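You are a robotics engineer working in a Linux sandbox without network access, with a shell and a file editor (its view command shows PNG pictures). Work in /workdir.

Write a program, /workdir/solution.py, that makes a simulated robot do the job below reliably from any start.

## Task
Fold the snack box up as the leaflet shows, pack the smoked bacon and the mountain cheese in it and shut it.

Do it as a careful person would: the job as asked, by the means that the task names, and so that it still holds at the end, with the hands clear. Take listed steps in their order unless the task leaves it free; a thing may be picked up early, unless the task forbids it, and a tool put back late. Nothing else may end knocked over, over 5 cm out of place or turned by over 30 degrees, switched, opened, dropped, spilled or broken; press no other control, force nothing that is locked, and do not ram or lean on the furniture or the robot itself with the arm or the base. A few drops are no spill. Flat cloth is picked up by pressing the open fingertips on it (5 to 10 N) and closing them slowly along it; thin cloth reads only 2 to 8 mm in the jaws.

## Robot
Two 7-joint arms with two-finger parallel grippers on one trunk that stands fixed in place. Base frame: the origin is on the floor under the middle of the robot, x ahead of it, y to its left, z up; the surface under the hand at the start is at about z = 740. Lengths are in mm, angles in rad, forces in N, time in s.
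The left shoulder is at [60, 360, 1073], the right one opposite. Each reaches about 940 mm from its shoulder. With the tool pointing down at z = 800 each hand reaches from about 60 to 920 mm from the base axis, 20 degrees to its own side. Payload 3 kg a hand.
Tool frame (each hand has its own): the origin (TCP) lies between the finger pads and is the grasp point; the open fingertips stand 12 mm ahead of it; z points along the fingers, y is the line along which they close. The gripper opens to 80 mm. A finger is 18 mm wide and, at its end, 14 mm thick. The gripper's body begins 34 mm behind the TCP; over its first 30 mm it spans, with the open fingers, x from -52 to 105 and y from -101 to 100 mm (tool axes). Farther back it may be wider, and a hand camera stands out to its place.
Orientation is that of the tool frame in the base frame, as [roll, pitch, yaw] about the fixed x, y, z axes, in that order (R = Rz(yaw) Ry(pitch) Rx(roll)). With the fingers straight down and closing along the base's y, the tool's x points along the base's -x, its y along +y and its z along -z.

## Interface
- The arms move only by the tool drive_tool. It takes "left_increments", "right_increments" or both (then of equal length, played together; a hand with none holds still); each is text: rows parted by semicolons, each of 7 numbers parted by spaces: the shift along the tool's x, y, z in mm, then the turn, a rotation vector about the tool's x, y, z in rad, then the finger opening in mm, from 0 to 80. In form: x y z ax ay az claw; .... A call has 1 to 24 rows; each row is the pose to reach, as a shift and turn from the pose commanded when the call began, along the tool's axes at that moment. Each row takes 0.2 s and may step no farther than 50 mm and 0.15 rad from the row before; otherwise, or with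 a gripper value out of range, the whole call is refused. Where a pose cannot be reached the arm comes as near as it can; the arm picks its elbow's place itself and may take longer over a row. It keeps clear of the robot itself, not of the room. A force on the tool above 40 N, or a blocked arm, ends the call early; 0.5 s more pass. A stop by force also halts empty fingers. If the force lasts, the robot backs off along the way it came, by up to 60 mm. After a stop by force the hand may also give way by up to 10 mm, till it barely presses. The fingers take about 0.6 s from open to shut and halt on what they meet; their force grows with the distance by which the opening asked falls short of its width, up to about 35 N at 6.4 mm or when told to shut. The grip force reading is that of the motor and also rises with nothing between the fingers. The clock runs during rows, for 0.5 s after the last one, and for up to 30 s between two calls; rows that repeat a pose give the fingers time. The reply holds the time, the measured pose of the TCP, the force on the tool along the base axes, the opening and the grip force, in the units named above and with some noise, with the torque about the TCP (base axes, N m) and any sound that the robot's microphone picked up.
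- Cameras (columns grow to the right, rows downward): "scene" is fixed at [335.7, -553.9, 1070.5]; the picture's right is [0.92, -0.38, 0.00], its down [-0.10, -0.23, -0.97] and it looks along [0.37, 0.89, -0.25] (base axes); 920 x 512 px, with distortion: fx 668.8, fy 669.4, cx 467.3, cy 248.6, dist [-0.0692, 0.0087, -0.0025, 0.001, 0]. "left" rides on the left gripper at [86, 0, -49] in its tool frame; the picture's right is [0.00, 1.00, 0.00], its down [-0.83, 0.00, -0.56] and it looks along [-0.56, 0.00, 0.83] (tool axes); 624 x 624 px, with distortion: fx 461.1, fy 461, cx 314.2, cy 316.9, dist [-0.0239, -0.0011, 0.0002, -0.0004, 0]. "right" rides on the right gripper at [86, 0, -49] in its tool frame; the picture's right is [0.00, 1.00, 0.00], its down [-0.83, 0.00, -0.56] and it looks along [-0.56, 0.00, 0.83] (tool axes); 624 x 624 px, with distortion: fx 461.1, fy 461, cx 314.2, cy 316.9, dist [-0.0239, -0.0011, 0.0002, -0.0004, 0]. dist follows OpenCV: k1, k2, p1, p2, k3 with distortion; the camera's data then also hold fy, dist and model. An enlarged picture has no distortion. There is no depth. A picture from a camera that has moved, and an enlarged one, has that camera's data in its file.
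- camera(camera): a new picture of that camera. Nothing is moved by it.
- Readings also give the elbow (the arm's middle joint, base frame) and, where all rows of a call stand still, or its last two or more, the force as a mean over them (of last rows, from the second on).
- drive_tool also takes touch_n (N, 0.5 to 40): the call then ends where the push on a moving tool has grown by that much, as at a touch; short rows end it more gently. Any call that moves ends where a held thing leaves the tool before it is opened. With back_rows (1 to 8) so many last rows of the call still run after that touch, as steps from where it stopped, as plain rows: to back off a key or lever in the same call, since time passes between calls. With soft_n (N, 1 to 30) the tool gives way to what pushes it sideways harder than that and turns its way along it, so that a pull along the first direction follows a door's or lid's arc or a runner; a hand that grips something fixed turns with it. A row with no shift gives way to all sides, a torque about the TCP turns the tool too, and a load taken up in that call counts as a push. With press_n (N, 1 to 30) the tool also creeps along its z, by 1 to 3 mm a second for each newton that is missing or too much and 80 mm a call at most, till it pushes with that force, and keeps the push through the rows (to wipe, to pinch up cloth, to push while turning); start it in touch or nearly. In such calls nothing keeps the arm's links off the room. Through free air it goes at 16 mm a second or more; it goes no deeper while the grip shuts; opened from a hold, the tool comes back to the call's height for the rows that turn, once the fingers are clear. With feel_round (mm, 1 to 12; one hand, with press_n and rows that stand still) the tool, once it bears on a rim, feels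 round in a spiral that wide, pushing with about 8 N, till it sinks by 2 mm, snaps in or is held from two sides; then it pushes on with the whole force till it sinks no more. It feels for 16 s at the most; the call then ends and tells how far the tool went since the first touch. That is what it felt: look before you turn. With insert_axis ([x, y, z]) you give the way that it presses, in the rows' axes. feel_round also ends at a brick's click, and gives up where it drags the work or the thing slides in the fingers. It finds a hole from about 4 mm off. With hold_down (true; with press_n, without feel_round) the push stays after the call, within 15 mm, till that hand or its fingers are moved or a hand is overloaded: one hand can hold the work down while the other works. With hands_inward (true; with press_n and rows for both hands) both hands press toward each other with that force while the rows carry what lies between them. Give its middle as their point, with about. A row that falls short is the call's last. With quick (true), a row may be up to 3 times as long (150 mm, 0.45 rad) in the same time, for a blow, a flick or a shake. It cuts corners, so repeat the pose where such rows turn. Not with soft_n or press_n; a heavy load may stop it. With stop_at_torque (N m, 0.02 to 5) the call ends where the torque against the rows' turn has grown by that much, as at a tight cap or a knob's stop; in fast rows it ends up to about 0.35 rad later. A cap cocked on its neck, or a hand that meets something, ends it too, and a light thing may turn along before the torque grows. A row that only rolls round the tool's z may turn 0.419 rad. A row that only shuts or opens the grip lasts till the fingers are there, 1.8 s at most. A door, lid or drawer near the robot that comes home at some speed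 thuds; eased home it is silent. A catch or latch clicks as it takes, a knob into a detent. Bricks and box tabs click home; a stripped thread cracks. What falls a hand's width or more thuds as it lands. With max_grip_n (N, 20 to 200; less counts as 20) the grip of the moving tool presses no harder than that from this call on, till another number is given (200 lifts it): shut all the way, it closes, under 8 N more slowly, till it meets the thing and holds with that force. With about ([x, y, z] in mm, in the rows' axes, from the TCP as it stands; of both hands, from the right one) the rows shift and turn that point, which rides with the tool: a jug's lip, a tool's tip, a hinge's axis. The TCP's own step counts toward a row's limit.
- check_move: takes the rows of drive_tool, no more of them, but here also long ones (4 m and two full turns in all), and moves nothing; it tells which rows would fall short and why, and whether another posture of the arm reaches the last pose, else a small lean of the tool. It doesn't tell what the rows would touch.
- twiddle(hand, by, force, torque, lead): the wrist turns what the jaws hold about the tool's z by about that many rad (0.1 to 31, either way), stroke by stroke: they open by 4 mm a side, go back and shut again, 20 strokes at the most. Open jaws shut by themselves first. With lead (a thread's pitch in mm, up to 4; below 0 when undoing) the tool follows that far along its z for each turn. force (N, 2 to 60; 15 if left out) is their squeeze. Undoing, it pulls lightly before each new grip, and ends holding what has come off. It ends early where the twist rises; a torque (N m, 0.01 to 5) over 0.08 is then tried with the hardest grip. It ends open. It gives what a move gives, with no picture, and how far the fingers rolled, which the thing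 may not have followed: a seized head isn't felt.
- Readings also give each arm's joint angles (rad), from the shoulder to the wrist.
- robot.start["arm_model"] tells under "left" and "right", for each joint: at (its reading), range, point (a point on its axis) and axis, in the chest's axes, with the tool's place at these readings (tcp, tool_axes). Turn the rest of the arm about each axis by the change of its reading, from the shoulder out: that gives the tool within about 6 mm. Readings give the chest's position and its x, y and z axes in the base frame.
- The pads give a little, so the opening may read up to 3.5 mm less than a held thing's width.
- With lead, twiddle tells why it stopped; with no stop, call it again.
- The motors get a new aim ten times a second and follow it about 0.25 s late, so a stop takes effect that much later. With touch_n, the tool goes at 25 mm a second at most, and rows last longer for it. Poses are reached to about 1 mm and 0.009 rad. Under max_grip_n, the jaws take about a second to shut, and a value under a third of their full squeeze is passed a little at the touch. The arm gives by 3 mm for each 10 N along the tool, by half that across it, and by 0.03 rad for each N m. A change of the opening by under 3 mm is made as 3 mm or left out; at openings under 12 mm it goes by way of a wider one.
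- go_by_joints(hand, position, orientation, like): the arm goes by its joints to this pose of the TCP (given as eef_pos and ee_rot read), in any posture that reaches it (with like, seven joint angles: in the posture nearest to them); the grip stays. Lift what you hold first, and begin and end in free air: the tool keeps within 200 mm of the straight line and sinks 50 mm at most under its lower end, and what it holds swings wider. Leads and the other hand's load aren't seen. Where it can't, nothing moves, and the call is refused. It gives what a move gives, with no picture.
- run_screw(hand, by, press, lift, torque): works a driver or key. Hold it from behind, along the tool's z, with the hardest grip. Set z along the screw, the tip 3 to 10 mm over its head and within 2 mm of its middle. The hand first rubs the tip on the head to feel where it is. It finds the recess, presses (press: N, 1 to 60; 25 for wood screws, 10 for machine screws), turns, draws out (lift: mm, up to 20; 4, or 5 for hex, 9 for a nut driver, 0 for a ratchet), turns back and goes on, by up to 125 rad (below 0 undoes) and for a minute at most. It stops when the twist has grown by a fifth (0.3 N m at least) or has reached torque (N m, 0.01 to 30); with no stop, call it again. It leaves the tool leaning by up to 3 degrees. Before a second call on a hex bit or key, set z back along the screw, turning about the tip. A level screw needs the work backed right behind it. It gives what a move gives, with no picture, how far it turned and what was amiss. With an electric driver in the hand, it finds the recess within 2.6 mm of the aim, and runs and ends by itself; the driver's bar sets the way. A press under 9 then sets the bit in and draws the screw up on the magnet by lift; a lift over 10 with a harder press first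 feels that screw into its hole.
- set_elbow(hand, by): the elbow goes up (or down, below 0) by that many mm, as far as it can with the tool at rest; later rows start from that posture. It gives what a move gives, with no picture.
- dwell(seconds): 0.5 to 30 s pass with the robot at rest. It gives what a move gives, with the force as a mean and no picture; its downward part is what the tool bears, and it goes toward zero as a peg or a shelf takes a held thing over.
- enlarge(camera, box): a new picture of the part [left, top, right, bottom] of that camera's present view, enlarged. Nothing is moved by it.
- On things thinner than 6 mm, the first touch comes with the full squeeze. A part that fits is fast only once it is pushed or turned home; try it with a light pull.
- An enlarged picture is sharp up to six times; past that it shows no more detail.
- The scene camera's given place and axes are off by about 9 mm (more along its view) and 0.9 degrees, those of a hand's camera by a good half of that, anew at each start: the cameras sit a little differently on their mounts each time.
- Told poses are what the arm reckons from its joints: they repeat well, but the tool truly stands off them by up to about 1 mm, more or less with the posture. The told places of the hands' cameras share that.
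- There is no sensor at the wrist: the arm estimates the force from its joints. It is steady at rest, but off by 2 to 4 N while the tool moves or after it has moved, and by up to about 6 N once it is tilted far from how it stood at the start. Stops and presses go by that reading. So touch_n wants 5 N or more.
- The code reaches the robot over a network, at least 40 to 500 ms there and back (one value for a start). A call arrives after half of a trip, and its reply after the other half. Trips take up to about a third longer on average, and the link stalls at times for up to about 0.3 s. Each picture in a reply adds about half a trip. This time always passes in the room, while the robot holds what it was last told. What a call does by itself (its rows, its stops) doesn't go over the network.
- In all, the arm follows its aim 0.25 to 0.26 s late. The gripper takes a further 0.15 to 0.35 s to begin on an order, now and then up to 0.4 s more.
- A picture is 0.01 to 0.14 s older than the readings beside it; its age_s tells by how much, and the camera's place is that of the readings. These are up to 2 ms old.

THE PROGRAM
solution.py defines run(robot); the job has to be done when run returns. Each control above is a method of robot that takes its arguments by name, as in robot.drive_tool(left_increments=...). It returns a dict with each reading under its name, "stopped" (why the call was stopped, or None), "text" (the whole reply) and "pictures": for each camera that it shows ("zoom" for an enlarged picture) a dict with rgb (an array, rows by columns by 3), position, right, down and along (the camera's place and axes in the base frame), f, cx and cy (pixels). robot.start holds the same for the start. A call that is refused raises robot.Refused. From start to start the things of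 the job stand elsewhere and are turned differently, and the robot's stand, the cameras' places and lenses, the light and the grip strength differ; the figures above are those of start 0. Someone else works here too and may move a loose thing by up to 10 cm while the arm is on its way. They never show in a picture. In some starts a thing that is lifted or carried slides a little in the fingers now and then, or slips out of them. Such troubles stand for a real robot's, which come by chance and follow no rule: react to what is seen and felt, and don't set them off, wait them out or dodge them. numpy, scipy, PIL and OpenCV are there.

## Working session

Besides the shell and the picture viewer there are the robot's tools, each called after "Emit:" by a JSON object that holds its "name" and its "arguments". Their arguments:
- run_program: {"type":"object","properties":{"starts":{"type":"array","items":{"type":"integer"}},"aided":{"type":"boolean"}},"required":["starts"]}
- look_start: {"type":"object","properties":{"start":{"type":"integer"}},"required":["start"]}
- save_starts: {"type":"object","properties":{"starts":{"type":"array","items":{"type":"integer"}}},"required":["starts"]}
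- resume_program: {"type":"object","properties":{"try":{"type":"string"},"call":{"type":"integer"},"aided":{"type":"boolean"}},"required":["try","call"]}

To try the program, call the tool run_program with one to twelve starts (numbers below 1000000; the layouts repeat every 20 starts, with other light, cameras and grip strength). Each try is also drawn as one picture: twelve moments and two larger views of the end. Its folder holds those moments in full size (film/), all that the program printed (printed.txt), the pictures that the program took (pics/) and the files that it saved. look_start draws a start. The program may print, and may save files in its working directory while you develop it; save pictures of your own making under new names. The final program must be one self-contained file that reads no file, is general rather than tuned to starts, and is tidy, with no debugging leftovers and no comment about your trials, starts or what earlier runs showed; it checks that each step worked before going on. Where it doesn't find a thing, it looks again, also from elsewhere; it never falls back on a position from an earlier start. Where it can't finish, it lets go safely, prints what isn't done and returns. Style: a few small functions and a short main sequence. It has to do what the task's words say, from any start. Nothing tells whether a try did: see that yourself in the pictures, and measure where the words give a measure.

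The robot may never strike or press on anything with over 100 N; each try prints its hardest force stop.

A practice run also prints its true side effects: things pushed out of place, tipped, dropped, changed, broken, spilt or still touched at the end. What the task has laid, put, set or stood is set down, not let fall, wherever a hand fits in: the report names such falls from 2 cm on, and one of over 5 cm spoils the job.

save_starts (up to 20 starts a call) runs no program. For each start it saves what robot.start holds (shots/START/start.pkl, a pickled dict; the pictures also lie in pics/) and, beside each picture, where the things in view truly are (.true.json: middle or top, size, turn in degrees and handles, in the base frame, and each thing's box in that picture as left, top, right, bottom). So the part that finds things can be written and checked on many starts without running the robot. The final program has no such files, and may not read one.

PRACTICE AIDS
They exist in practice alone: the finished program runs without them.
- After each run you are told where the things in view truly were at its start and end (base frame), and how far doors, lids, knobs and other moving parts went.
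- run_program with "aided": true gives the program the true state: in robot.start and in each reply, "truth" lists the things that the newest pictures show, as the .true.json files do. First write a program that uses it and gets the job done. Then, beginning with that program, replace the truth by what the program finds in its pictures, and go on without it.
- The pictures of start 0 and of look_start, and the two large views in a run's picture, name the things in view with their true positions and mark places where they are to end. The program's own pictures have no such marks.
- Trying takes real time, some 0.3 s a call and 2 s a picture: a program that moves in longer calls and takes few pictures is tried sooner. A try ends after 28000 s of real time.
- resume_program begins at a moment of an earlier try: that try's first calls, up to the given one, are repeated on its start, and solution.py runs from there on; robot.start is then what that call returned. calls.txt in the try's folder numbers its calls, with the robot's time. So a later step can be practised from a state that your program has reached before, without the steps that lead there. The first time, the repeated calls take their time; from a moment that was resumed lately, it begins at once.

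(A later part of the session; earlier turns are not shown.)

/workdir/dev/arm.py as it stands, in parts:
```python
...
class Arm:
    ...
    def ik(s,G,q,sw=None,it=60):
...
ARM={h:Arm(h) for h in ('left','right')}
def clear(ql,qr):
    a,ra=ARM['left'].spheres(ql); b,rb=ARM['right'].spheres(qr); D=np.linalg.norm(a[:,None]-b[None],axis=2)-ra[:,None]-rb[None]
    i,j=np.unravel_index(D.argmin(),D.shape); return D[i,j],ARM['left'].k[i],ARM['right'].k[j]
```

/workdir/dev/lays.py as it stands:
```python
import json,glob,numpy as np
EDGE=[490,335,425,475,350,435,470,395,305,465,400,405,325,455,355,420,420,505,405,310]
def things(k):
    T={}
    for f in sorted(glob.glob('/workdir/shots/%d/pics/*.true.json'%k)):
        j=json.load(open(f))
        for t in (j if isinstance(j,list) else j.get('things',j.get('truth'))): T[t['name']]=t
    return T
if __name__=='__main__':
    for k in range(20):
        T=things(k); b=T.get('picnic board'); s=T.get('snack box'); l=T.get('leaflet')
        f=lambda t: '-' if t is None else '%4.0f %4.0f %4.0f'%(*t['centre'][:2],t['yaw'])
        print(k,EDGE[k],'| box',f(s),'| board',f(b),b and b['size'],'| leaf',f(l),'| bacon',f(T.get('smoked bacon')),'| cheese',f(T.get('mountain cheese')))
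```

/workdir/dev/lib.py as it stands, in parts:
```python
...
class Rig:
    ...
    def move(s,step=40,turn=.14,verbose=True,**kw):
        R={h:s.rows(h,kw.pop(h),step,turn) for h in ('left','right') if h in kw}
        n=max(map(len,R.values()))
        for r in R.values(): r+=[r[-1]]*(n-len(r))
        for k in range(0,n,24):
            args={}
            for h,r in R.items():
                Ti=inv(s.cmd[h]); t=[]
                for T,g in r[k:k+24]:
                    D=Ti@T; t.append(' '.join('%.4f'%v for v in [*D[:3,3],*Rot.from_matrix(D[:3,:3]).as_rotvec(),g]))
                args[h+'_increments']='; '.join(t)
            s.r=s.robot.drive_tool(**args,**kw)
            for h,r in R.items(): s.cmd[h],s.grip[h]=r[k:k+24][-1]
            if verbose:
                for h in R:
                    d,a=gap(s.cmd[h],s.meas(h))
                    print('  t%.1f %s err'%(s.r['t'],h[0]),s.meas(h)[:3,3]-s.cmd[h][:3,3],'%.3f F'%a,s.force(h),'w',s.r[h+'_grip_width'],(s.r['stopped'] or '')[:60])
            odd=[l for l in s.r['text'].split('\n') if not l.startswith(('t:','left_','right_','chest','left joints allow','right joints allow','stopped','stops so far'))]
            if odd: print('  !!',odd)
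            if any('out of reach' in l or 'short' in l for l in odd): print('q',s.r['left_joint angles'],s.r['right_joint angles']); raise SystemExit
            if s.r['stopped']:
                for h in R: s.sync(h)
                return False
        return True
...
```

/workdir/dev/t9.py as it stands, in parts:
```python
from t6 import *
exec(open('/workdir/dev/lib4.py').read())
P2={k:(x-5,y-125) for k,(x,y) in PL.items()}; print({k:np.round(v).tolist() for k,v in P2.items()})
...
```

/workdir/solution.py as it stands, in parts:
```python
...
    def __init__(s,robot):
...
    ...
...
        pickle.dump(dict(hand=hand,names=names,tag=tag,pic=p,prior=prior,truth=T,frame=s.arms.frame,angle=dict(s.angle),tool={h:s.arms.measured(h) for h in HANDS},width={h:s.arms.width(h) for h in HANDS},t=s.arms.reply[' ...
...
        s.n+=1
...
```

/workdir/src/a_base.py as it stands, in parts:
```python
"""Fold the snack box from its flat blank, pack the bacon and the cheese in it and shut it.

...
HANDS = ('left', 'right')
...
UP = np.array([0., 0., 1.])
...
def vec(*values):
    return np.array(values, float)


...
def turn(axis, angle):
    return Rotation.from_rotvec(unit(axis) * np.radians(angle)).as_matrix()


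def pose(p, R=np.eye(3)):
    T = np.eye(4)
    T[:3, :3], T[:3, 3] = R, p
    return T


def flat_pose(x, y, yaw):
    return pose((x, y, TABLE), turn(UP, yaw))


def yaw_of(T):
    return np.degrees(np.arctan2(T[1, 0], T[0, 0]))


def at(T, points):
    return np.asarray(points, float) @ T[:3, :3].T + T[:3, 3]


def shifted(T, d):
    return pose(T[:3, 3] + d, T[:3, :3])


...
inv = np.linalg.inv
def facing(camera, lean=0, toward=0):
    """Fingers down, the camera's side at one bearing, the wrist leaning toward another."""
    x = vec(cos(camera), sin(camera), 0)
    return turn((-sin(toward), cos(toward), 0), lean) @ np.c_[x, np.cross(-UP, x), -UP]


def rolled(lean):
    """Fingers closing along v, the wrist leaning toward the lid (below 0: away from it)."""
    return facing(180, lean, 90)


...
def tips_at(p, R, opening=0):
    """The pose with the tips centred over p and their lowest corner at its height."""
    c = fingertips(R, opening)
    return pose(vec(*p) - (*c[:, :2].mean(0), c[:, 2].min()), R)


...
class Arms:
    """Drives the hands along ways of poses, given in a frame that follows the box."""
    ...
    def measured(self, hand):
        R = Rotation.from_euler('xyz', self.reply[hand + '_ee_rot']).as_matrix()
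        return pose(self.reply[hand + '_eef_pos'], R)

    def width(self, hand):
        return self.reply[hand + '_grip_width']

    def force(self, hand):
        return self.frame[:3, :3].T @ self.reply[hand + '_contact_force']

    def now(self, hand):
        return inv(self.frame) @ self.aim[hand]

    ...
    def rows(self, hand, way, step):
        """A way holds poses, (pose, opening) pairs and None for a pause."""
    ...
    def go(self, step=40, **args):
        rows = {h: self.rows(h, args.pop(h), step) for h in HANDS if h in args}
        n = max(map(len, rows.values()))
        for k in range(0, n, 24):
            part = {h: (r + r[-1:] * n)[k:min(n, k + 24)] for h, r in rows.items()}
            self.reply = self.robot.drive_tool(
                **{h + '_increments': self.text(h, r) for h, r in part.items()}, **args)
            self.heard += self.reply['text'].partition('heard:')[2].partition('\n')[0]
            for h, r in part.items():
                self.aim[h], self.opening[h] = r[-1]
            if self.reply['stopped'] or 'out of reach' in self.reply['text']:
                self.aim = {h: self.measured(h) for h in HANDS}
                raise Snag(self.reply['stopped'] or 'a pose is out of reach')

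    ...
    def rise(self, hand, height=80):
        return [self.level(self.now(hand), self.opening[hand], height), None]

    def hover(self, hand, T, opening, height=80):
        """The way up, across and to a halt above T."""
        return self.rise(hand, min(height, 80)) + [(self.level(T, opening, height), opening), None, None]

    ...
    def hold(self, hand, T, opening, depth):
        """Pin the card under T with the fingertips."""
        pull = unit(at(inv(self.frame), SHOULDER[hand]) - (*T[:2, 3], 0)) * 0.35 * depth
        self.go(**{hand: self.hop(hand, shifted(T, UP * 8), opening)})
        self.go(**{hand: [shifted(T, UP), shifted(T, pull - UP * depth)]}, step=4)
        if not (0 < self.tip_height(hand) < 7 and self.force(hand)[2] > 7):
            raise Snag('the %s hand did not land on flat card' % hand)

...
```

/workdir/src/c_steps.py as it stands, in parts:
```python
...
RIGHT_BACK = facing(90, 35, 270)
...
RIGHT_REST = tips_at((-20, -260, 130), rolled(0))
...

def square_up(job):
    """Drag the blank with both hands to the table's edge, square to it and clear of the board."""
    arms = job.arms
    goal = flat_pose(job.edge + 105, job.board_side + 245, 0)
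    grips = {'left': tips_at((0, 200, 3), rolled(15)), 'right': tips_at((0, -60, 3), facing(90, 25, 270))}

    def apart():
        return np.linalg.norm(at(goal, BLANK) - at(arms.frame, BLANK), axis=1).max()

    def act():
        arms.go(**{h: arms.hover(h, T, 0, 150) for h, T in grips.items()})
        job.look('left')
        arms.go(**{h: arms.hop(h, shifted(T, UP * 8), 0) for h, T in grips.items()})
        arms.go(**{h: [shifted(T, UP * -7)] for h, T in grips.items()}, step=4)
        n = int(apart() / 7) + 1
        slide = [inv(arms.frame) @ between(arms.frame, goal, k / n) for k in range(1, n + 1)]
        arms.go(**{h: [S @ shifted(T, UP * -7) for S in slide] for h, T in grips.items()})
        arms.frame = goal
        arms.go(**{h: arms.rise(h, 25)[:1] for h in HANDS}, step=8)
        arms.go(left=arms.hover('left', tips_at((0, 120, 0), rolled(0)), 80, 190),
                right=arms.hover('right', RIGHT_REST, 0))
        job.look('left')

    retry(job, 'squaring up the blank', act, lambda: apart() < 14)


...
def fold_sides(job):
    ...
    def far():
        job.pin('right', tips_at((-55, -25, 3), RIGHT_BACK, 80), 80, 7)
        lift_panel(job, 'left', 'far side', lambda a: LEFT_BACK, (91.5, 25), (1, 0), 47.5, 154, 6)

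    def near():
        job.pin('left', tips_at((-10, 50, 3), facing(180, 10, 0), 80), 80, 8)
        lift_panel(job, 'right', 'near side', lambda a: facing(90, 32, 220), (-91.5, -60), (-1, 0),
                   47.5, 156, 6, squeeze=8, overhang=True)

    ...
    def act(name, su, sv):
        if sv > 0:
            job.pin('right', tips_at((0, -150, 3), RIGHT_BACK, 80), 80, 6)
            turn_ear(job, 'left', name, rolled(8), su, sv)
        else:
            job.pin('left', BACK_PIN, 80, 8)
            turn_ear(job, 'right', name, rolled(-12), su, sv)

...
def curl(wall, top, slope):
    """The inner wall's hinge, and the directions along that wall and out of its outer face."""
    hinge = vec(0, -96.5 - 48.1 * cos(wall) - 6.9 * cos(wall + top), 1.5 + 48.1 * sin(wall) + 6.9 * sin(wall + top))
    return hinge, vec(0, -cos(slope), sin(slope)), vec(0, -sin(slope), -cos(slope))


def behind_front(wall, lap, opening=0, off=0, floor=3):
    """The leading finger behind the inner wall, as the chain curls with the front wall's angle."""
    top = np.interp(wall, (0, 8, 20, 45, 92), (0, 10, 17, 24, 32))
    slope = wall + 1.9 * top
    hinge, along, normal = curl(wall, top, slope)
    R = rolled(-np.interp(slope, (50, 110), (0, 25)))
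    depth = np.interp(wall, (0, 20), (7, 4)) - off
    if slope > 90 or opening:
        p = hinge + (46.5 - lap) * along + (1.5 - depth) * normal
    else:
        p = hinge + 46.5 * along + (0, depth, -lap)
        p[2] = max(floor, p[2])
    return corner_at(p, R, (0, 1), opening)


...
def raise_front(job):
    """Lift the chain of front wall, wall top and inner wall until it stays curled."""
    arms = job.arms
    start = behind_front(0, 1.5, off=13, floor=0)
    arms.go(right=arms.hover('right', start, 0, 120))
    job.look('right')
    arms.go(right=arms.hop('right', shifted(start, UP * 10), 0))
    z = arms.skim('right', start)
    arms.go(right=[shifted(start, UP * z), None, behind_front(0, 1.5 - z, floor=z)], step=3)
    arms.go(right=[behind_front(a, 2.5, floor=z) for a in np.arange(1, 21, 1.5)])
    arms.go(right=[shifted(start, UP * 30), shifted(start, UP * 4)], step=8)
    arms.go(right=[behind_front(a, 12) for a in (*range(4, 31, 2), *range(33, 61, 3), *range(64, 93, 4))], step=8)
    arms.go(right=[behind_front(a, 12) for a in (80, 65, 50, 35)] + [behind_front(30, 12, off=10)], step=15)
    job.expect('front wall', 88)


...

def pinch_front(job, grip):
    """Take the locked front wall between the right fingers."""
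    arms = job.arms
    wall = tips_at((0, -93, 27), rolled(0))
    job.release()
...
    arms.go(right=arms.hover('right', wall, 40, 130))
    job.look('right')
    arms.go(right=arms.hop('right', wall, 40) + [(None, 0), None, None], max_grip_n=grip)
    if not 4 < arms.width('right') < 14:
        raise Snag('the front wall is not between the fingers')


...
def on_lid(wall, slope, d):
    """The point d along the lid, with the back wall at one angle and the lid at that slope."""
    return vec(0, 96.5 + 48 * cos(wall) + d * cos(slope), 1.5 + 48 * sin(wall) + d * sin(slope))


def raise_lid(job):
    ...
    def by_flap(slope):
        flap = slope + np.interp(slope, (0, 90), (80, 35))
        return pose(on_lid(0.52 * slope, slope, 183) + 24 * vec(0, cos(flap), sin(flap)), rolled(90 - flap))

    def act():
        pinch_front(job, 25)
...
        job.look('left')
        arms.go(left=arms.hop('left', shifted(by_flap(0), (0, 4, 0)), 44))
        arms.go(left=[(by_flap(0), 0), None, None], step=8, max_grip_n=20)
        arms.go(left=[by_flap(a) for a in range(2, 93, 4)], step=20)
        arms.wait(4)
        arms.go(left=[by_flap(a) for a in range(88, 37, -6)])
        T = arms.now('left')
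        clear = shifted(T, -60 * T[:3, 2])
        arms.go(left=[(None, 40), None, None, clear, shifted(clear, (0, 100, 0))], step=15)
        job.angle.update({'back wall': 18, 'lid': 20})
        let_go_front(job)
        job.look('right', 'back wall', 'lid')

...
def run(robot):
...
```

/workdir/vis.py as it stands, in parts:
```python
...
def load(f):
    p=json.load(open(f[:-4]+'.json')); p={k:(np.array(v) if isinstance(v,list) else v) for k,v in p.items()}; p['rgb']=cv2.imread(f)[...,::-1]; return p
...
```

```bash
cd /workdir/src
cat > b_model.py <<'EOF'


# ---------------------------------------------------------------- the box

def mirrored(points):
    return [(-u, v) for u, v in points]


def whole(points):
    return points + mirrored(points)[::-1]


SIDE = [(91.5, -94), (139, -94), (139, 94), (91.5, 94)]
FRONT_EAR = [(94, -93.1), (94, -153), (127, -153), (137, -134), (137, -93.1)]
BACK_EAR = [(137, 93.1), (137, 129), (126, 149), (93.5, 149), (93.5, 93.1)]
WING = [(87, 151.5), (93, 153), (102, 158), (110, 167), (118, 180), (126, 195), (126, 305.5), (87, 321)]
INNER = [(88, -151.5), (85, -198), (68, -198), (66, -201), (33, -201), (31, -198)]

# name: parent, a point of the hinge, the way the panel leads from it, outline (all on the flat blank)
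PANELS = {
    'base': (None, (0, 0), (0, 1), whole([(91.5, -96.5), (91.5, 96.5)])),
    'far side': ('base', (91.5, 0), (1, 0), SIDE),
    'near side': ('base', (-91.5, 0), (-1, 0), mirrored(SIDE)),
    'far front ear': ('far side', (0, -93.1), (0, -1), FRONT_EAR),
    'near front ear': ('near side', (0, -93.1), (0, -1), mirrored(FRONT_EAR)),
    'far back ear': ('far side', (0, 93.1), (0, 1), BACK_EAR),
    'near back ear': ('near side', (0, 93.1), (0, 1), mirrored(BACK_EAR)),
    'front wall': ('base', (0, -96.5), (0, -1), whole([(92, -96.5), (92, -144.6)])),
    'wall top': ('front wall', (0, -144.6), (0, -1), whole([(90, -144.6), (90, -151.5)])),
    'inner wall': ('wall top', (0, -151.5), (0, -1), whole(INNER)),
    'back wall': ('base', (0, 96.5), (0, 1), whole([(91, 96.5), (91, 144.5)])),
    'lid': ('back wall', (0, 144.5), (0, 1), whole([(87, 144.5), (87, 327.5)])),
    'far wing': ('lid', (87, 0), (1, 0), WING),
    'near wing': ('lid', (-87, 0), (-1, 0), mirrored(WING)),
    'flap': ('lid', (0, 327.5), (0, 1), whole([(81, 327.5), (70, 367.5)])),
}
BLANK = vec((-139, -201, 0), (139, -201, 0), (139, 367, 0), (-139, 367, 0))
LENS, SIGHT = vec(86, 0, -49), vec(-0.56, 0, 0.83)
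EOF
cat > b_job.py <<'EOF'


# ---------------------------------------------------------------- the state of the job

class Job(Senses):
    """The arms, what is known of the box, and which hand pins it."""

    def expect(self, name, bent_to):
        self.angle[name] = np.interp(bent_to, (0, 64, 120, 156), (0, 30, 62, 86))

    def view(self, hand, R, target, distance):
        """Aim a hand's camera at a point of the table."""
        T = pose(vec(*target, 0) - R @ (LENS + distance * SIGHT), R)
        self.arms.go(**{hand: self.arms.hover(hand, T, 80)})

    def release(self):
        self.arms.go(**{h: self.arms.rise(h, 100) for h in HANDS}, step=20)
        self.pinned = None

    def park(self, hand):
        rest = LEFT_REST if hand == 'left' else RIGHT_REST
        self.arms.go(**{hand: self.arms.hover(hand, rest, self.arms.opening[hand], 130)})

    def pin(self, hand, T, opening, depth):
        """Hold the box down with one hand, unless it does so already."""
        if self.pinned is not None and np.abs(self.pinned - self.arms.frame @ T).max() < 12:
            return
        self.release()
        self.park('left' if hand == 'right' else 'right')
        self.arms.hold(hand, T, opening, depth)
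        self.pinned = self.arms.frame @ T

    def stand_back(self):
        """Let go of whatever is pinched, lift both hands off and look at the box afresh."""
        arms = self.arms
        for hand in HANDS:
            if arms.opening[hand] == 0 and arms.width(hand) > 1.5:
                arms.go(**{hand: [(None, min(80, arms.width(hand) + 16)), None, None]})
        self.release()
        for hand in HANDS:
            self.park(hand)
        self.view('left', rolled(0), (0, 50), 340)
        self.look('left', *[name for name in PANELS if name != 'base'])
EOF
cat > b_aided.py <<'EOF'


import pickle
np.set_printoptions(precision=1, suppress=True, linewidth=200)
EDGES = [490,335,425,475,350,435,470,395,305,465,400,405,325,455,355,420,420,505,405,310]
BOARDS = [(666,-73),(541,-163),(602,-180),(639,-105),(577,-71),(648,-279),(656,-228),(695,-263),(499,-52),(719,-271),(629,-110),(611,-267),(507,-264),(669,-213),(571,-174),(624,-206),(598,-217),(783,-177),(664,-129),(627,-101)]
def short(n):
    return n.replace('snack box ','').replace('left','near').replace('right','far').replace('lid wing','wing').replace('lid flap','flap').replace('smoked ','').replace('mountain ','').replace('picnic ','')
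def true_frame(T):
    b=T['snack box']; yaw=b['yaw']; P=[b['centre'][:2]]; Q=[(0,0)]
    for n,q in (('near side',(-91.5,0)),('far side',(91.5,0)),('front wall',(0,-96.5)),('back wall',(0,96.5))):
        if n in T: P.append(T[n]['pivot'][:2]); Q.append(q)
    if 'back wall' in T and abs(T['back wall']['now'])<3 and 'lid' in T:
        P.append(T['lid']['pivot'][:2]); Q.append((0,144.5))
        if abs(T['lid']['now'])<3:
            P.append(T['lid']['centre'][:2]); Q.append((0,236.3))
            if 'flap' in T: P.append(T['flap']['pivot'][:2]); Q.append((0,327.5))
    P=np.array(P,float);Q=np.array(Q,float)
    if len(P)>=3:
        p=P-P.mean(0);q=Q-Q.mean(0); y=np.degrees(np.arctan2((q[:,0]*p[:,1]-q[:,1]*p[:,0]).sum(),(p*q).sum()))
        yaw=np.clip(y,yaw-.5,yaw+.5)
    return flat_pose(*(P-Q@turn(UP,yaw)[:2,:2].T).mean(0),yaw)
class Senses:
    def __init__(s,robot):
        s.robot=robot; s.arms=Arms(robot); s.angle={n:0. for n in PANELS}; s.pinned=None; s.T={}; s.n=0; s.log=open('looks.pkl','wb'); s.take(robot.start); s.shown={}
        if robot.start.get('t',0)>5:
            s.T.update(s.truth(robot.camera(camera='scene'))); s.take(robot.start); s.place()
    def truth(s,r): return {short(t['name']):t for t in r.get('truth',[])}
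    def take(s,r):
        T=s.truth(r); s.T.update(T)
        if 'snack box' in T: s.arms.frame=true_frame(T)
        s.angle.update({n:t['now'] for n,t in T.items() if n in PANELS and 'now' in t})
        return T
    def place(s):
        s.angle.update({n:t['now'] for n,t in s.T.items() if n in PANELS and 'now' in t})
        b=s.T['board']; k=np.argmin([np.hypot(x-b['centre'][0],y-b['centre'][1]) for x,y in BOARDS]); s.edge=EDGES[k]
        s.board_side=at(flat_pose(*b['centre'][:2],b['yaw']),[(x,y,0) for x in (-75,75) for y in (-95,95)])[:,1].max()
    def look(s,hand,*names,tag='look'):
        prior=(s.arms.frame.copy(),dict(s.angle))
        r=s.robot.camera(camera=hand); T=s.take(r); p=dict(r['pictures'][hand]); p['rgb']=cv2.imencode('.png',p['rgb'])[1]
        pickle.dump(dict(hand=hand,names=names,tag=tag,pic=p,prior=prior,truth=T,frame=s.arms.frame,angle=dict(s.angle),tool={h:s.arms.measured(h) for h in HANDS},width={h:s.arms.width(h) for h in HANDS},t=s.arms.reply['t']),s.log); s.log.flush()
        new={n:round(a) for n,a in s.angle.items() if abs(a-s.shown.get(n,0))>2.5}; s.shown.update(new); F=s.arms.frame
        d=inv(prior[0])@F
        if new or np.abs(d[:2,3]).max()>3 or abs(yaw_of(d))>1.5: print('%3.0f #%d'%(s.arms.reply['t'],s.n),'moved',np.r_[d[:2,3],yaw_of(d)],' '.join('%s=%d'%(''.join(w[0] for w in n.split()),a) for n,a in new.items()))
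        s.n+=1
    def note(s,tag):
        T=s.truth(s.arms.reply); print('   ',tag,[T[n]['now'] for n in ('front wall','wall top','inner wall') if n in T],s.arms.force('right'),s.arms.width('right'))
    def survey(s):
        arms=s.arms; F=arms.frame; arms.frame=flat_pose(0,0,0)
        arms.go(left=[pose((400,250,340),facing(180,15,0)),None],right=[pose((400,-170,340),facing(180,15,0)),None])
        arms.frame=F
        for h in HANDS: s.look(h,tag='survey')
        s.place()
    def calibrate(s):
        views={'left':((facing(180),(10,60),380),(facing(260,15,90),(0,40),260),(facing(100),(0,40),280)),
               'right':((facing(180,15,270),(10,-30),380),(facing(220,15,270),(0,-30),280),(facing(90,25,270),(0,-40),260))}
        for hand in HANDS:
            for v in views[hand]:
                s.view(hand,*v); s.look(hand,tag='cal')
            s.park(hand)
    def find_food(s,name):
        arms=s.arms; b=at(inv(arms.frame),s.T['board']['centre'])
        s.view('right',rolled(0),b[:2],280); s.look('right',tag='food')
        t=s.T[name]; return inv(arms.frame)@pose((*t['centre'][:2],t['centre'][2]+9.5),turn(UP,t['yaw']))
    def in_box(s,name):
        p=at(inv(s.arms.frame),s.T[name]['centre']); return np.abs(p[:2]).max()<60
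EOF
python - <<'EOF'
s=open('c_steps.py').read()
s=s.replace("LEFT_REST = tips_at((-40, 330, 130), rolled(10))","LEFT_REST = tips_at((-20, 400, 130), rolled(10))")
s=s.replace("        square_up(job)\n","        square_up(job)\n        job.calibrate()\n")
s=s.replace("        job.release()\n","        job.release()\n").replace("    job.release()\n    arms.go(right=arms.hover('right', wall, 40, 130))","    job.release()\n    job.park('left')\n    arms.go(right=arms.hover('right', wall, 40, 130))")
s=s.replace("        arms.go(left=arms.hover('left', shifted(by_flap(0), (0, 40, 0)), 44, 130))\n        pinch_front(job, 25)\n","        pinch_front(job, 25)\n        arms.go(left=arms.hover('left', by_flap(0), 44, 130))\n        job.look('left')\n")
open('c_steps.py','w').write(s)
EOF
cat > mk.sh <<'EOF'
#!/bin/bash
# mk.sh senses-file [tail-file]
cd /workdir/src; cat a_base.py b_model.py $1 b_job.py c_steps.py $2 > ../solution.py; python -m pyflakes ../solution.py 2>/dev/null; python -c "import ast;ast.parse(open('../solution.py').read())"
EOF
chmod +x mk.sh; ./mk.sh b_aided.py
cat > fake.py <<'EOF'
"""dry run of solution.py with a fake robot (catches python errors; gives the row list)"""
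import sys,pickle,json,glob,numpy as np,os
from scipy.spatial.transform import Rotation as Rot
sys.path.insert(0,'/workdir'); sys.path.insert(0,'/workdir/dev'); os.chdir('/tmp')
import solution as S
from lays import things
class Fake:
    class Refused(Exception): pass
    def __init__(s,k):
        s.start=pickle.load(open(f'/workdir/shots/{k}/start.pkl','rb')); s.r=dict(s.start); s.start['truth']=list(things(k).values()); s.t=0; s.rows=[]
        s.T={h:S.pose(s.r[h+'_eef_pos'],Rot.from_euler('xyz',s.r[h+'_ee_rot']).as_matrix()) for h in S.HANDS}; s.w={h:80 for h in S.HANDS}
    def drive_tool(s,**k):
        T0=dict(s.T); R={h:[np.array(r.split(),float) for r in k[h+'_increments'].split(';')] for h in S.HANDS if h+'_increments' in k}
        import traceback; where='/'.join(f.name for f in traceback.extract_stack()[2:-2] if f.name not in ('retry','<lambda>','act','run'))
        for i in range(len(next(iter(R.values())))):
            for h in R:
                v=R[h][i]; s.T[h]=T0[h]@S.pose(v[:3],Rot.from_rotvec(v[3:6]).as_matrix()); s.w[h]=v[6]; assert 0<=v[6]<=80,v
            s.rows.append((where,dict(s.T),dict(s.w))); s.t+=.2
        s.t+=.8; return s.rep()
    def rep(s):
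        r={'t':s.t,'stopped':None,'text':'heard: click\n'}
        for h in S.HANDS:
            r[h+'_eef_pos']=s.T[h][:3,3]; r[h+'_ee_rot']=Rot.from_matrix(s.T[h][:3,:3]).as_euler('xyz'); r[h+'_grip_width']=s.w[h]; r[h+'_contact_force']=np.array([0,0,15.])
        return r
    def dwell(s,seconds): s.t+=seconds; return s.rep()
    def camera(s,camera): return {'pictures':s.start['pictures']}
def dry(k):
    f=Fake(k); S.Arms.tip_height=lambda s,h: 5 if s.now(h)[2,3]>1e9 else (1. if s.aim[h][2,3]-740<15.5 or True else 5)
    def skim(self,hand,T): self.go(**{hand:[S.shifted(T,S.UP*5),None,T]},step=5); return .6
    S.Arms.skim=skim
    def retry(job,what,act,done,tries=4): act(); done()
    S.retry=retry
    import inspect
    S.Arms.width=lambda s,h: (50 if inspect.stack()[2].function=='retry' and 'food' in inspect.stack()[1].frame.f_locals else 9 if inspect.stack()[1].function=='pinch_front' else s.reply[h+'_grip_width'])
    S.Senses.look=lambda s,*a,**k: None
    S.Senses.note=lambda s,*a,**k: None
    old=S.Job.expect
    S.run(f); return f
if __name__=='__main__':
    f=dry(int(sys.argv[1])); print(len(f.rows),f.t)
EOF
python fake.py 6
```

```text
The box is folded, packed and shut.
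1783 534.3999999999909
```

```bash
cd /workdir/src; cat > chk.py <<'EOF'
import sys; from fake import *
from arm import *
def check(k):
    f=dry(k); q={h:np.array(f.start[h+'_joint angles']) for h in S.HANDS}; last={h:None for h in S.HANDS}; out={}; e={}
    for i,(where,T,w) in enumerate(f.rows):
        if i%2: continue
        for h in S.HANDS:
            if last[h] is not T[h]:
                q[h],e[h]=ARM[h].ik(T[h],q[h],{'left':3,'right':-15}[h],12)
                if e[h]>1: q[h],e[h]=ARM[h].ik(T[h],q[h],None,20)
                last[h]=T[h]
        c=clear(q['left'],q['right']); o=out.setdefault('/'.join(where.split('/')[:3]).replace('dry/',''),[99,None,0,None])
        if c[0]<o[0]: o[0]=c[0]; o[1]=(i,c[1],c[2])
        for h in S.HANDS:
            if e[h]>o[2]: o[2]=e[h]; o[3]=(i,h[0],np.round(q[h],1).tolist())
    print('==',k)
    for n,o in out.items():
        if o[0]<12 or o[2]>1.5: print('  ',n,'clear %.0f'%o[0],tuple(map(int,o[1])) if o[1] else '','' if o[2]<1.5 else 'IK %.0f %s'%(o[2],o[3]))
for k in sys.argv[1:]: check(int(k))
EOF
(time python chk.py 0 3 17 6 > /tmp/c1.txt) 2>&1 | grep real & python chk.py 8 4 12 9 > /tmp/c2.txt; wait; cat /tmp/c1.txt /tmp/c2.txt | grep -v folded
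```

```text
real	0m41.637s
== 0
   square_up clear 87 (82, 7, 7) IK 48 (24, 'r', [1.2, 0.8, -0.6, 1.5, 0.9, 0.6, 2.1])
   calibrate/view clear 93 (116, 7, 7) IK 3 (194, 'r', [0.6, 0.7, 0.2, 1.5, 0.3, 0.6, 2.1])
   calibrate/park clear 99  IK 3 (198, 'r', [0.6, 0.7, 0.2, 1.5, 0.3, 0.6, 2.1])
   fold_sides/far clear 20 (336, 7, 7) IK 4 (278, 'l', [2.9, -1.0, -2.8, 1.5, 0.2, 0.7, 1.4])
   fold_sides/near clear -40 (466, 5, 5) IK 35 (418, 'r', [1.5, 0.6, -0.5, 2.1, 0.6, 0.0, 2.1])
   fold_ears/pin clear -1 (500, 5, 5) IK 2398 (528, 'r', [2.9, 0.9, 1.8, 0.1, 2.7, -0.6, -3.6])
   fold_ears/turn_ear clear 99  IK 2565 (704, 'r', [2.9, 0.7, 1.8, 0.1, 2.6, -0.6, -3.6])
   fold_front/raise_front clear 99  IK 2448 (856, 'r', [2.9, 0.7, 1.9, 0.1, 2.7, -0.6, -3.6])
   fold_front/lock_front clear 99  IK 2491 (920, 'r', [2.9, 0.7, 1.8, 0.1, 2.6, -0.6, -3.6])
   slide_box/pinch_front clear 99  IK 2465 (1018, 'r', [2.9, 0.7, 2.1, 0.1, 2.8, -0.6, -3.6])
   slide_box clear 99  IK 2461 (1022, 'r', [2.9, 0.7, 2.0, 0.1, 2.8, -0.6, -3.6])
   slide_box/let_go_front clear 99  IK 2418 (1034, 'r', [2.9, 0.7, 2.0, 0.1, 2.8, -0.6, -3.6])
   crease_lid/pin clear 99  IK 2485 (1080, 'r', [2.9, 0.6, 1.8, 0.1, 2.5, -0.6, -3.6])
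   crease_lid/lift_panel clear 99  IK 2485 (1082, 'r', [2.9, 0.6, 1.8, 0.1, 2.5, -0.6, -3.6])
   crease_lid clear 99  IK 2485 (1166, 'r', [2.9, 0.6, 1.8, 0.1, 2.5, -0.6, -3.6])
   raise_lid/pinch_front clear 99  IK 2442 (1368, 'r', [2.9, 0.5, 1.8, 0.1, 2.5, -0.6, -3.6])
   raise_lid clear 99  IK 2419 (1410, 'r', [2.9, 0.7, 2.0, 0.1, 2.8, -0.6, -3.6])
   raise_lid/let_go_front clear 99  IK 2410 (1480, 'r', [2.9, 0.7, 2.0, 0.1, 2.8, -0.6, -3.6])
   pack/find_food clear 99  IK 2381 (1560, 'r', [2.9, 0.7, 2.0, 0.1, 2.8, -0.6, -3.6])
   pack clear 99  IK 2476 (1544, 'r', [2.9, 0.7, 2.1, 0.1, 2.8, -0.6, -3.6])
   shut/stand_back_wall clear 99  IK 2389 (1636, 'r', [2.9, 0.6, 1.9, 0.1, 2.7, -0.6, -3.6])
   shut/tuck_lid clear 99  IK 2377 (1758, 'r', [2.9, 0.7, 1.8, 0.1, 2.5, -0.6, -3.6])
   shut clear 99  IK 2304 (1804, 'r', [2.9, 0.7, 2.0, 0.1, 2.8, -0.6, -3.6])
== 3
   square_up clear 99  IK 564 (82, 'r', [2.9, -0.8, -2.7, 2.1, 0.0, 0.1, 2.1])
   calibrate/view clear 95 (124, 7, 7) IK 325 (202, 'r', [2.9, -0.7, -2.4, 1.8, -0.2, 0.5, 2.1])
   calibrate/park clear 99  IK 325 (206, 'r', [2.9, -0.7, -2.4, 1.8, -0.2, 0.5, 2.1])
   fold_sides/far clear 99  IK 524 (254, 'r', [2.9, -1.1, -2.4, 1.5, 2.6, -0.4, -0.5])
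   fold_sides/near clear 99  IK 493 (446, 'r', [2.9, -1.1, -2.3, 2.2, 0.8, -0.6, 1.4])
   fold_ears/pin clear 99  IK 474 (528, 'r', [2.9, -0.7, -2.4, 1.9, 2.5, -0.3, -0.3])
   fold_ears/turn_ear clear 99  IK 750 (702, 'r', [2.9, -1.2, -2.3, 0.7, 2.3, -0.6, -2.3])
   fold_front/raise_front clear 99  IK 526 (838, 'r', [2.9, -1.1, -2.3, 1.3, 2.1, -0.6, -1.9])
   fold_front/lock_front clear 99  IK 669 (932, 'r', [2.9, -1.2, -2.2, 1.2, 2.0, -0.6, -1.8])
   slide_box/pinch_front clear 99  IK 681 (1014, 'r', [2.9, -1.0, -2.2, 1.2, 2.1, -0.6, -1.9])
   slide_box clear 99  IK 636 (1030, 'r', [2.9, -1.2, -2.2, 1.2, 2.0, -0.6, -1.8])
   slide_box/let_go_front clear 99  IK 507 (1050, 'r', [2.9, -1.0, -2.3, 1.3, 2.3, -0.6, -2.1])
   crease_lid/pin clear 99  IK 729 (1088, 'r', [2.9, -1.2, -2.4, 1.3, 2.6, -0.4, -0.4])
   crease_lid/lift_panel clear 99  IK 729 (1090, 'r', [2.9, -1.2, -2.4, 1.3, 2.6, -0.4, -0.4])
   crease_lid clear 99  IK 729 (1174, 'r', [2.9, -1.2, -2.4, 1.3, 2.6, -0.4, -0.4])
   raise_lid/pinch_front clear 99  IK 696 (1374, 'r', [2.9, -1.2, -2.3, 1.3, 2.4, -0.5, -0.3])
   raise_lid clear 99  IK 471 (1418, 'r', [2.9, -1.2, -2.3, 1.3, 2.1, -0.6, -1.9])
   raise_lid/let_go_front clear 99  IK 507 (1494, 'r', [2.9, -1.0, -2.3, 1.3, 2.3, -0.6, -2.1])
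   pack/find_food clear 99  IK 689 (1556, 'r', [2.9, -1.0, -2.2, 1.2, 2.1, -0.6, -1.9])
   pack clear 99  IK 689 (1554, 'r', [2.9, -1.0, -2.2, 1.2, 2.1, -0.6, -1.9])
   shut/stand_back_wall clear 99  IK 589 (1620, 'r', [2.9, -1.0, -2.3, 1.2, 2.2, -0.6, -2.0])
   shut/tuck_lid clear 75 (1752, 7, 7) IK 85 (1738, 'r', [2.9, -1.3, -2.1, 1.3, 2.8, -0.6, -1.1])
   shut clear 93 (1782, 7, 7) IK 317 (1788, 'r', [2.9, -0.9, -2.4, 1.4, 2.8, -0.6, -2.1])
== 17
   fold_sides/near clear 1 (476, 5, 7) 
   fold_ears/pin clear 8 (480, 5, 7) IK 350 (644, 'r', [0.1, 1.0, 0.5, 1.0, 2.9, -0.6, -2.1])
   fold_ears/turn_ear clear 30 (708, 7, 7) IK 2279 (724, 'r', [2.9, 0.2, 0.7, 0.1, -1.3, -0.4, -2.7])
   fold_front/raise_front clear 99  IK 2241 (856, 'r', [-2.9, 1.0, -1.5, 0.1, -2.5, -0.6, 2.1])
   fold_front/lock_front clear 99  IK 2242 (896, 'r', [-2.9, 1.0, -1.5, 0.1, -2.5, -0.6, 2.1])
   slide_box/pinch_front clear 99  IK 2192 (1002, 'r', [-2.9, 1.0, -1.5, 0.1, -2.5, -0.6, 2.1])
   slide_box clear 99  IK 2190 (1006, 'r', [-2.9, 1.0, -1.5, 0.1, -2.5, -0.6, 2.1])
   slide_box/let_go_front clear 99  IK 2162 (1018, 'r', [-2.9, 1.0, -1.5, 0.1, -2.5, -0.6, 2.1])
   crease_lid/pin clear 99  IK 2115 (1030, 'r', [-2.9, 1.0, -1.5, 0.1, -2.5, -0.6, 2.1])
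   crease_lid/lift_panel clear 99  IK 2076 (1066, 'r', [-2.9, 1.0, -1.6, 0.1, -2.6, -0.6, 2.1])
   crease_lid clear 99  IK 2076 (1150, 'r', [-2.9, 1.0, -1.6, 0.1, -2.6, -0.6, 2.1])
   raise_lid/pinch_front clear 99  IK 2087 (1376, 'r', [-2.9, 1.2, -1.5, 0.1, -2.6, -0.6, 2.1])
   raise_lid clear 99  IK 1970 (1394, 'r', [-2.9, 1.6, -1.5, 0.1, -2.9, -0.6, 2.1])
   raise_lid/let_go_front clear 99  IK 2120 (1466, 'r', [-2.9, 1.1, -1.5, 0.1, -2.6, -0.6, 2.1])
   pack/find_food clear 99  IK 2164 (1552, 'r', [-2.9, 1.1, -1.5, 0.1, -2.6, -0.6, 2.1])
   pack clear 99  IK 2201 (1576, 'r', [-2.9, 1.0, -1.6, 0.1, -2.6, -0.6, 2.1])
   shut/stand_back_wall clear 99  IK 2130 (1616, 'r', [-2.9, 1.0, -1.5, 0.1, -2.5, -0.6, 2.1])
   shut/tuck_lid clear 99  IK 1955 (1720, 'r', [-2.9, 1.0, -1.6, 0.1, -2.6, -0.6, 2.1])
   shut clear 99  IK 2035 (1788, 'r', [-2.9, 1.2, -1.5, 0.1, -2.6, -0.6, 2.1])
== 6
   square_up clear 92 (64, 7, 7) IK 228 (54, 'r', [2.9, -0.9, -2.6, 2.0, -0.2, 0.2, 2.1])
   calibrate/view clear 93 (96, 7, 7) IK 76 (176, 'r', [2.9, -0.6, -2.3, 2.0, -0.1, 0.5, 2.1])
   calibrate/park clear 99  IK 76 (178, 'r', [2.9, -0.6, -2.3, 2.0, -0.1, 0.5, 2.1])
   fold_sides/far clear 62 (316, 7, 7) IK 235 (228, 'r', [2.9, -0.9, -2.4, 2.1, 0.5, -0.0, 1.5])
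   fold_sides/near clear 7 (398, 5, 7) IK 358 (396, 'r', [2.9, -0.1, -2.7, 2.7, -0.3, -0.1, 2.1])
   fold_ears/pin clear 23 (478, 5, 7) IK 293 (500, 'r', [2.9, -0.4, -2.4, 2.2, 2.2, -0.2, 0.0])
   fold_ears/turn_ear clear 99  IK 598 (674, 'r', [2.9, -1.1, -2.5, 0.8, 2.5, -0.6, -2.6])
   fold_front/raise_front clear 99  IK 321 (810, 'r', [2.9, -1.0, -2.4, 1.4, 2.3, -0.6, -2.1])
   fold_front/lock_front clear 99  IK 468 (964, 'r', [2.9, -1.0, -2.3, 1.3, 2.3, -0.6, -2.1])
   slide_box/pinch_front clear 99  IK 483 (988, 'r', [2.9, -0.9, -2.3, 1.3, 2.3, -0.6, -2.1])
   slide_box clear 99  IK 413 (1004, 'r', [2.9, -1.1, -2.3, 1.4, 2.2, -0.6, -2.0])
   slide_box/let_go_front clear 99  IK 318 (1024, 'r', [2.9, -0.8, -2.4, 1.5, 2.5, -0.6, -2.3])
   crease_lid/pin clear 99  IK 434 (1042, 'r', [2.9, -1.1, -2.3, 1.2, 2.6, -0.6, -1.6])
   crease_lid/lift_panel clear 99  IK 431 (1062, 'r', [2.9, -1.3, -2.2, 1.2, 2.4, -0.6, -0.6])
   crease_lid clear 99  IK 431 (1148, 'r', [2.9, -1.3, -2.2, 1.2, 2.4, -0.6, -0.6])
   raise_lid/pinch_front clear 99  IK 436 (1366, 'r', [2.9, -1.0, -2.3, 1.2, 2.6, -0.6, -1.6])
   raise_lid clear 99  IK 271 (1390, 'r', [2.9, -1.0, -2.4, 1.5, 2.3, -0.6, -2.1])
   raise_lid/let_go_front clear 99  IK 318 (1468, 'r', [2.9, -0.8, -2.4, 1.5, 2.5, -0.6, -2.3])
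   pack/find_food clear 99  IK 490 (1536, 'r', [2.9, -0.9, -2.3, 1.3, 2.3, -0.6, -2.1])
   pack clear 99  IK 490 (1534, 'r', [2.9, -0.9, -2.3, 1.3, 2.3, -0.6, -2.1])
   shut/stand_back_wall clear 99  IK 392 (1608, 'r', [2.9, -0.9, -2.3, 1.4, 2.4, -0.6, -2.2])
   shut/tuck_lid clear 40 (1736, 7, 7) IK 140 (1764, 'r', [2.3, -1.1, -2.0, 1.6, 2.9, -0.6, -1.4])
   shut clear 99  IK 272 (1774, 'r', [2.6, -0.9, -2.3, 1.5, 2.9, -0.6, -2.2])
== 8
   calibrate/view clear 93 (110, 7, 7) IK 27 (98, 'l', [0.1, -1.1, -0.0, 3.0, -0.0, 1.1, 0.1])
   calibrate/park clear 99  IK 9 (192, 'r', [1.0, 0.5, -0.0, 1.9, 0.6, 0.4, 2.1])
   fold_sides/near clear -16 (410, 5, 7) IK 639 (424, 'r', [0.5, 0.9, 0.8, 2.0, -1.9, 0.7, 2.1])
   fold_ears/pin clear 43 (492, 5, 7) IK 568 (492, 'r', [1.0, 0.4, 0.2, 2.1, -1.3, 0.4, 2.1])
   fold_ears/turn_ear clear 36 (718, 7, 7) IK 189 (542, 'l', [-0.3, -0.7, -0.0, 3.0, 0.2, 0.6, -0.5])
   fold_front/lock_front clear 9 (920, 7, 7) 
   crease_lid/lift_panel clear 15 (1238, 7, 7) IK 178 (1160, 'l', [-0.7, -0.7, 0.1, 3.0, 0.7, 0.9, 0.3])
   crease_lid clear 80 (1166, 7, 7) IK 49 (1162, 'l', [-0.8, -0.4, -0.1, 3.0, 0.7, 0.8, 0.2])
   pack clear 99  IK 73 (1580, 'r', [1.0, 0.3, -0.3, 2.4, 0.2, 0.5, 2.1])
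== 4
   calibrate/view clear 93 (102, 7, 7) IK 6 (182, 'r', [0.8, 0.5, 0.1, 1.9, 0.5, 0.4, 2.1])
   calibrate/park clear 99  IK 6 (184, 'r', [0.8, 0.5, 0.1, 1.9, 0.5, 0.4, 2.1])
   fold_sides/near clear -6 (402, 5, 7) IK 614 (414, 'r', [0.4, 0.8, 0.8, 2.1, -1.8, 0.6, 2.1])
   fold_ears/pin clear 43 (484, 5, 7) IK 563 (484, 'r', [0.8, 0.4, 0.4, 2.1, -1.4, 0.4, 2.1])
   fold_ears/turn_ear clear 36 (710, 7, 7) IK 67 (532, 'l', [-0.1, -0.4, -0.1, 3.0, 0.2, 0.5, -0.4])
   fold_front/lock_front clear 10 (912, 7, 7) 
   crease_lid/lift_panel clear 15 (1230, 7, 7) IK 107 (1152, 'l', [-0.4, -0.5, -0.0, 3.0, 0.9, 0.7, 0.4])
   crease_lid clear 80 (1158, 7, 7) IK 13 (1154, 'l', [-0.5, -0.4, -0.1, 3.0, 0.8, 0.7, 0.3])
   pack clear 99  IK 6 (1566, 'r', [0.2, 0.4, 0.3, 2.2, -0.2, 0.5, 2.1])
== 12
   square_up clear 99  IK 277 (40, 'r', [2.9, -0.8, -2.6, 2.2, 0.2, 0.0, 1.9])
   calibrate/view clear 92 (102, 7, 7) IK 87 (154, 'r', [2.6, -0.3, -1.6, 2.2, 2.9, -0.6, -2.0])
   calibrate/park clear 99  IK 98 (192, 'r', [2.9, -0.6, -2.2, 2.0, 2.8, -0.6, -1.7])
   fold_sides/far clear 26 (322, 7, 7) IK 193 (230, 'r', [2.9, -0.8, -2.3, 2.1, 2.7, -0.1, -0.7])
   fold_sides/near clear 10 (404, 5, 7) IK 322 (416, 'r', [2.9, -0.9, -2.2, 2.8, 0.7, -0.6, 1.8])
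   fold_ears/pin clear 50 (484, 5, 7) IK 238 (490, 'r', [2.9, -0.5, -1.9, 2.8, 1.1, -0.6, 1.7])
   fold_ears/turn_ear clear 45 (710, 7, 7) IK 58 (530, 'l', [0.6, -0.4, -0.1, 3.0, 0.2, 0.4, 0.2])
   fold_front/raise_front clear 82 (778, 5, 7) IK 83 (860, 'r', [2.9, -0.5, -2.3, 2.5, 0.3, 0.0, 0.2])
   fold_front/lock_front clear 12 (912, 7, 7) IK 139 (902, 'r', [2.9, -0.5, -2.4, 2.5, 0.1, -0.0, 0.4])
   slide_box/pinch_front clear 24 (976, 7, 7) IK 2 (1008, 'r', [2.9, -0.7, -2.3, 2.3, -1.1, 0.6, 1.4])
   crease_lid/pin clear 99  IK 400 (1064, 'r', [2.9, -0.9, -2.4, 1.9, 2.9, -0.1, -0.7])
   crease_lid/lift_panel clear 99  IK 533 (1092, 'l', [-2.9, 1.7, 2.0, 3.0, -0.5, 1.0, 1.5])
   crease_lid clear 99  IK 400 (1154, 'r', [2.9, -0.9, -2.4, 1.9, 2.9, -0.1, -0.8])
   raise_lid/pinch_front clear 99  IK 391 (1352, 'r', [2.9, -0.9, -2.4, 1.9, 2.9, -0.1, -0.7])
   raise_lid clear -15 (1440, 7, 6) IK 78 (1396, 'r', [2.9, -0.8, -2.3, 2.2, 2.1, -0.6, -1.7])
   raise_lid/let_go_front clear 99  IK 105 (1474, 'r', [2.9, -0.5, -2.2, 2.1, 2.5, -0.6, -2.1])
   pack/find_food clear 99  IK 278 (1544, 'r', [2.9, -0.8, -2.1, 1.9, 2.3, -0.6, -1.7])
   pack clear 99  IK 278 (1542, 'r', [2.9, -0.8, -2.1, 1.9, 2.3, -0.6, -1.7])
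   shut/stand_back_wall clear 99  IK 172 (1618, 'r', [2.9, -0.6, -2.2, 2.0, 2.4, -0.6, -1.9])
   shut/tuck_lid clear 44 (1746, 7, 7) IK 32 (1774, 'r', [1.9, -1.0, -1.8, 2.2, 2.9, -0.6, -1.4])
   shut clear 99  IK 117 (1784, 'r', [2.2, -0.6, -2.1, 2.2, 2.9, -0.6, -2.2])
== 9
   square_up clear 91 (72, 7, 7) IK 142 (62, 'r', [2.9, -0.9, -2.5, 2.0, -0.3, 0.2, 2.1])
   calibrate/view clear 93 (106, 7, 7) IK 4 (186, 'r', [2.9, -0.5, -2.3, 2.1, -0.0, 0.5, 2.1])
   calibrate/park clear 99  IK 4 (188, 'r', [2.9, -0.5, -2.3, 2.1, -0.0, 0.5, 2.1])
   fold_sides/far clear 38 (326, 7, 7) IK 153 (236, 'r', [2.9, -0.9, -2.4, 2.2, 0.6, -0.0, 1.4])
   fold_sides/near clear -22 (478, 5, 7) IK 539 (426, 'r', [2.1, -1.7, -1.9, 2.5, -2.5, 1.6, 2.1])
   fold_ears/pin clear 11 (486, 5, 7) IK 379 (486, 'r', [2.3, -1.7, -1.7, 2.6, -2.2, 1.4, 2.1])
   fold_ears/turn_ear clear 47 (766, 7, 7) IK 26 (714, 'r', [2.9, -1.0, -2.3, 1.8, -0.8, 0.7, 0.9])
   fold_front/raise_front clear 71 (780, 5, 7) IK 43 (864, 'r', [2.9, -0.7, -2.4, 2.1, -0.2, 0.3, 0.5])
   fold_front/lock_front clear 17 (914, 7, 7) IK 41 (904, 'r', [2.9, -0.8, -2.4, 2.1, -0.3, 0.3, 0.6])
   slide_box/pinch_front clear 25 (980, 7, 7) IK 10 (1010, 'r', [2.9, -0.9, -2.3, 1.9, -1.0, 0.8, 1.2])
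   slide_box clear 99  IK 7 (1012, 'r', [2.9, -0.9, -2.3, 1.9, -1.0, 0.8, 1.2])
   crease_lid/pin clear 99  IK 376 (1070, 'r', [2.9, -0.9, -2.5, 2.0, 0.4, 0.0, 1.6])
   crease_lid/lift_panel clear 99  IK 376 (1072, 'r', [2.9, -0.9, -2.5, 2.0, 0.4, 0.0, 1.6])
   crease_lid clear 99  IK 376 (1156, 'r', [2.9, -0.9, -2.5, 2.0, 0.4, 0.0, 1.6])
   raise_lid/pinch_front clear 99  IK 339 (1356, 'r', [2.9, -0.9, -2.4, 2.0, 0.2, 0.1, 1.8])
   pack/find_food clear 99  IK 4 (1546, 'r', [2.9, -0.7, -2.2, 2.0, -0.7, 0.9, 1.0])
   pack clear 99  IK 13 (1534, 'r', [2.9, -1.0, -2.3, 1.9, -1.1, 0.8, 1.2])
```

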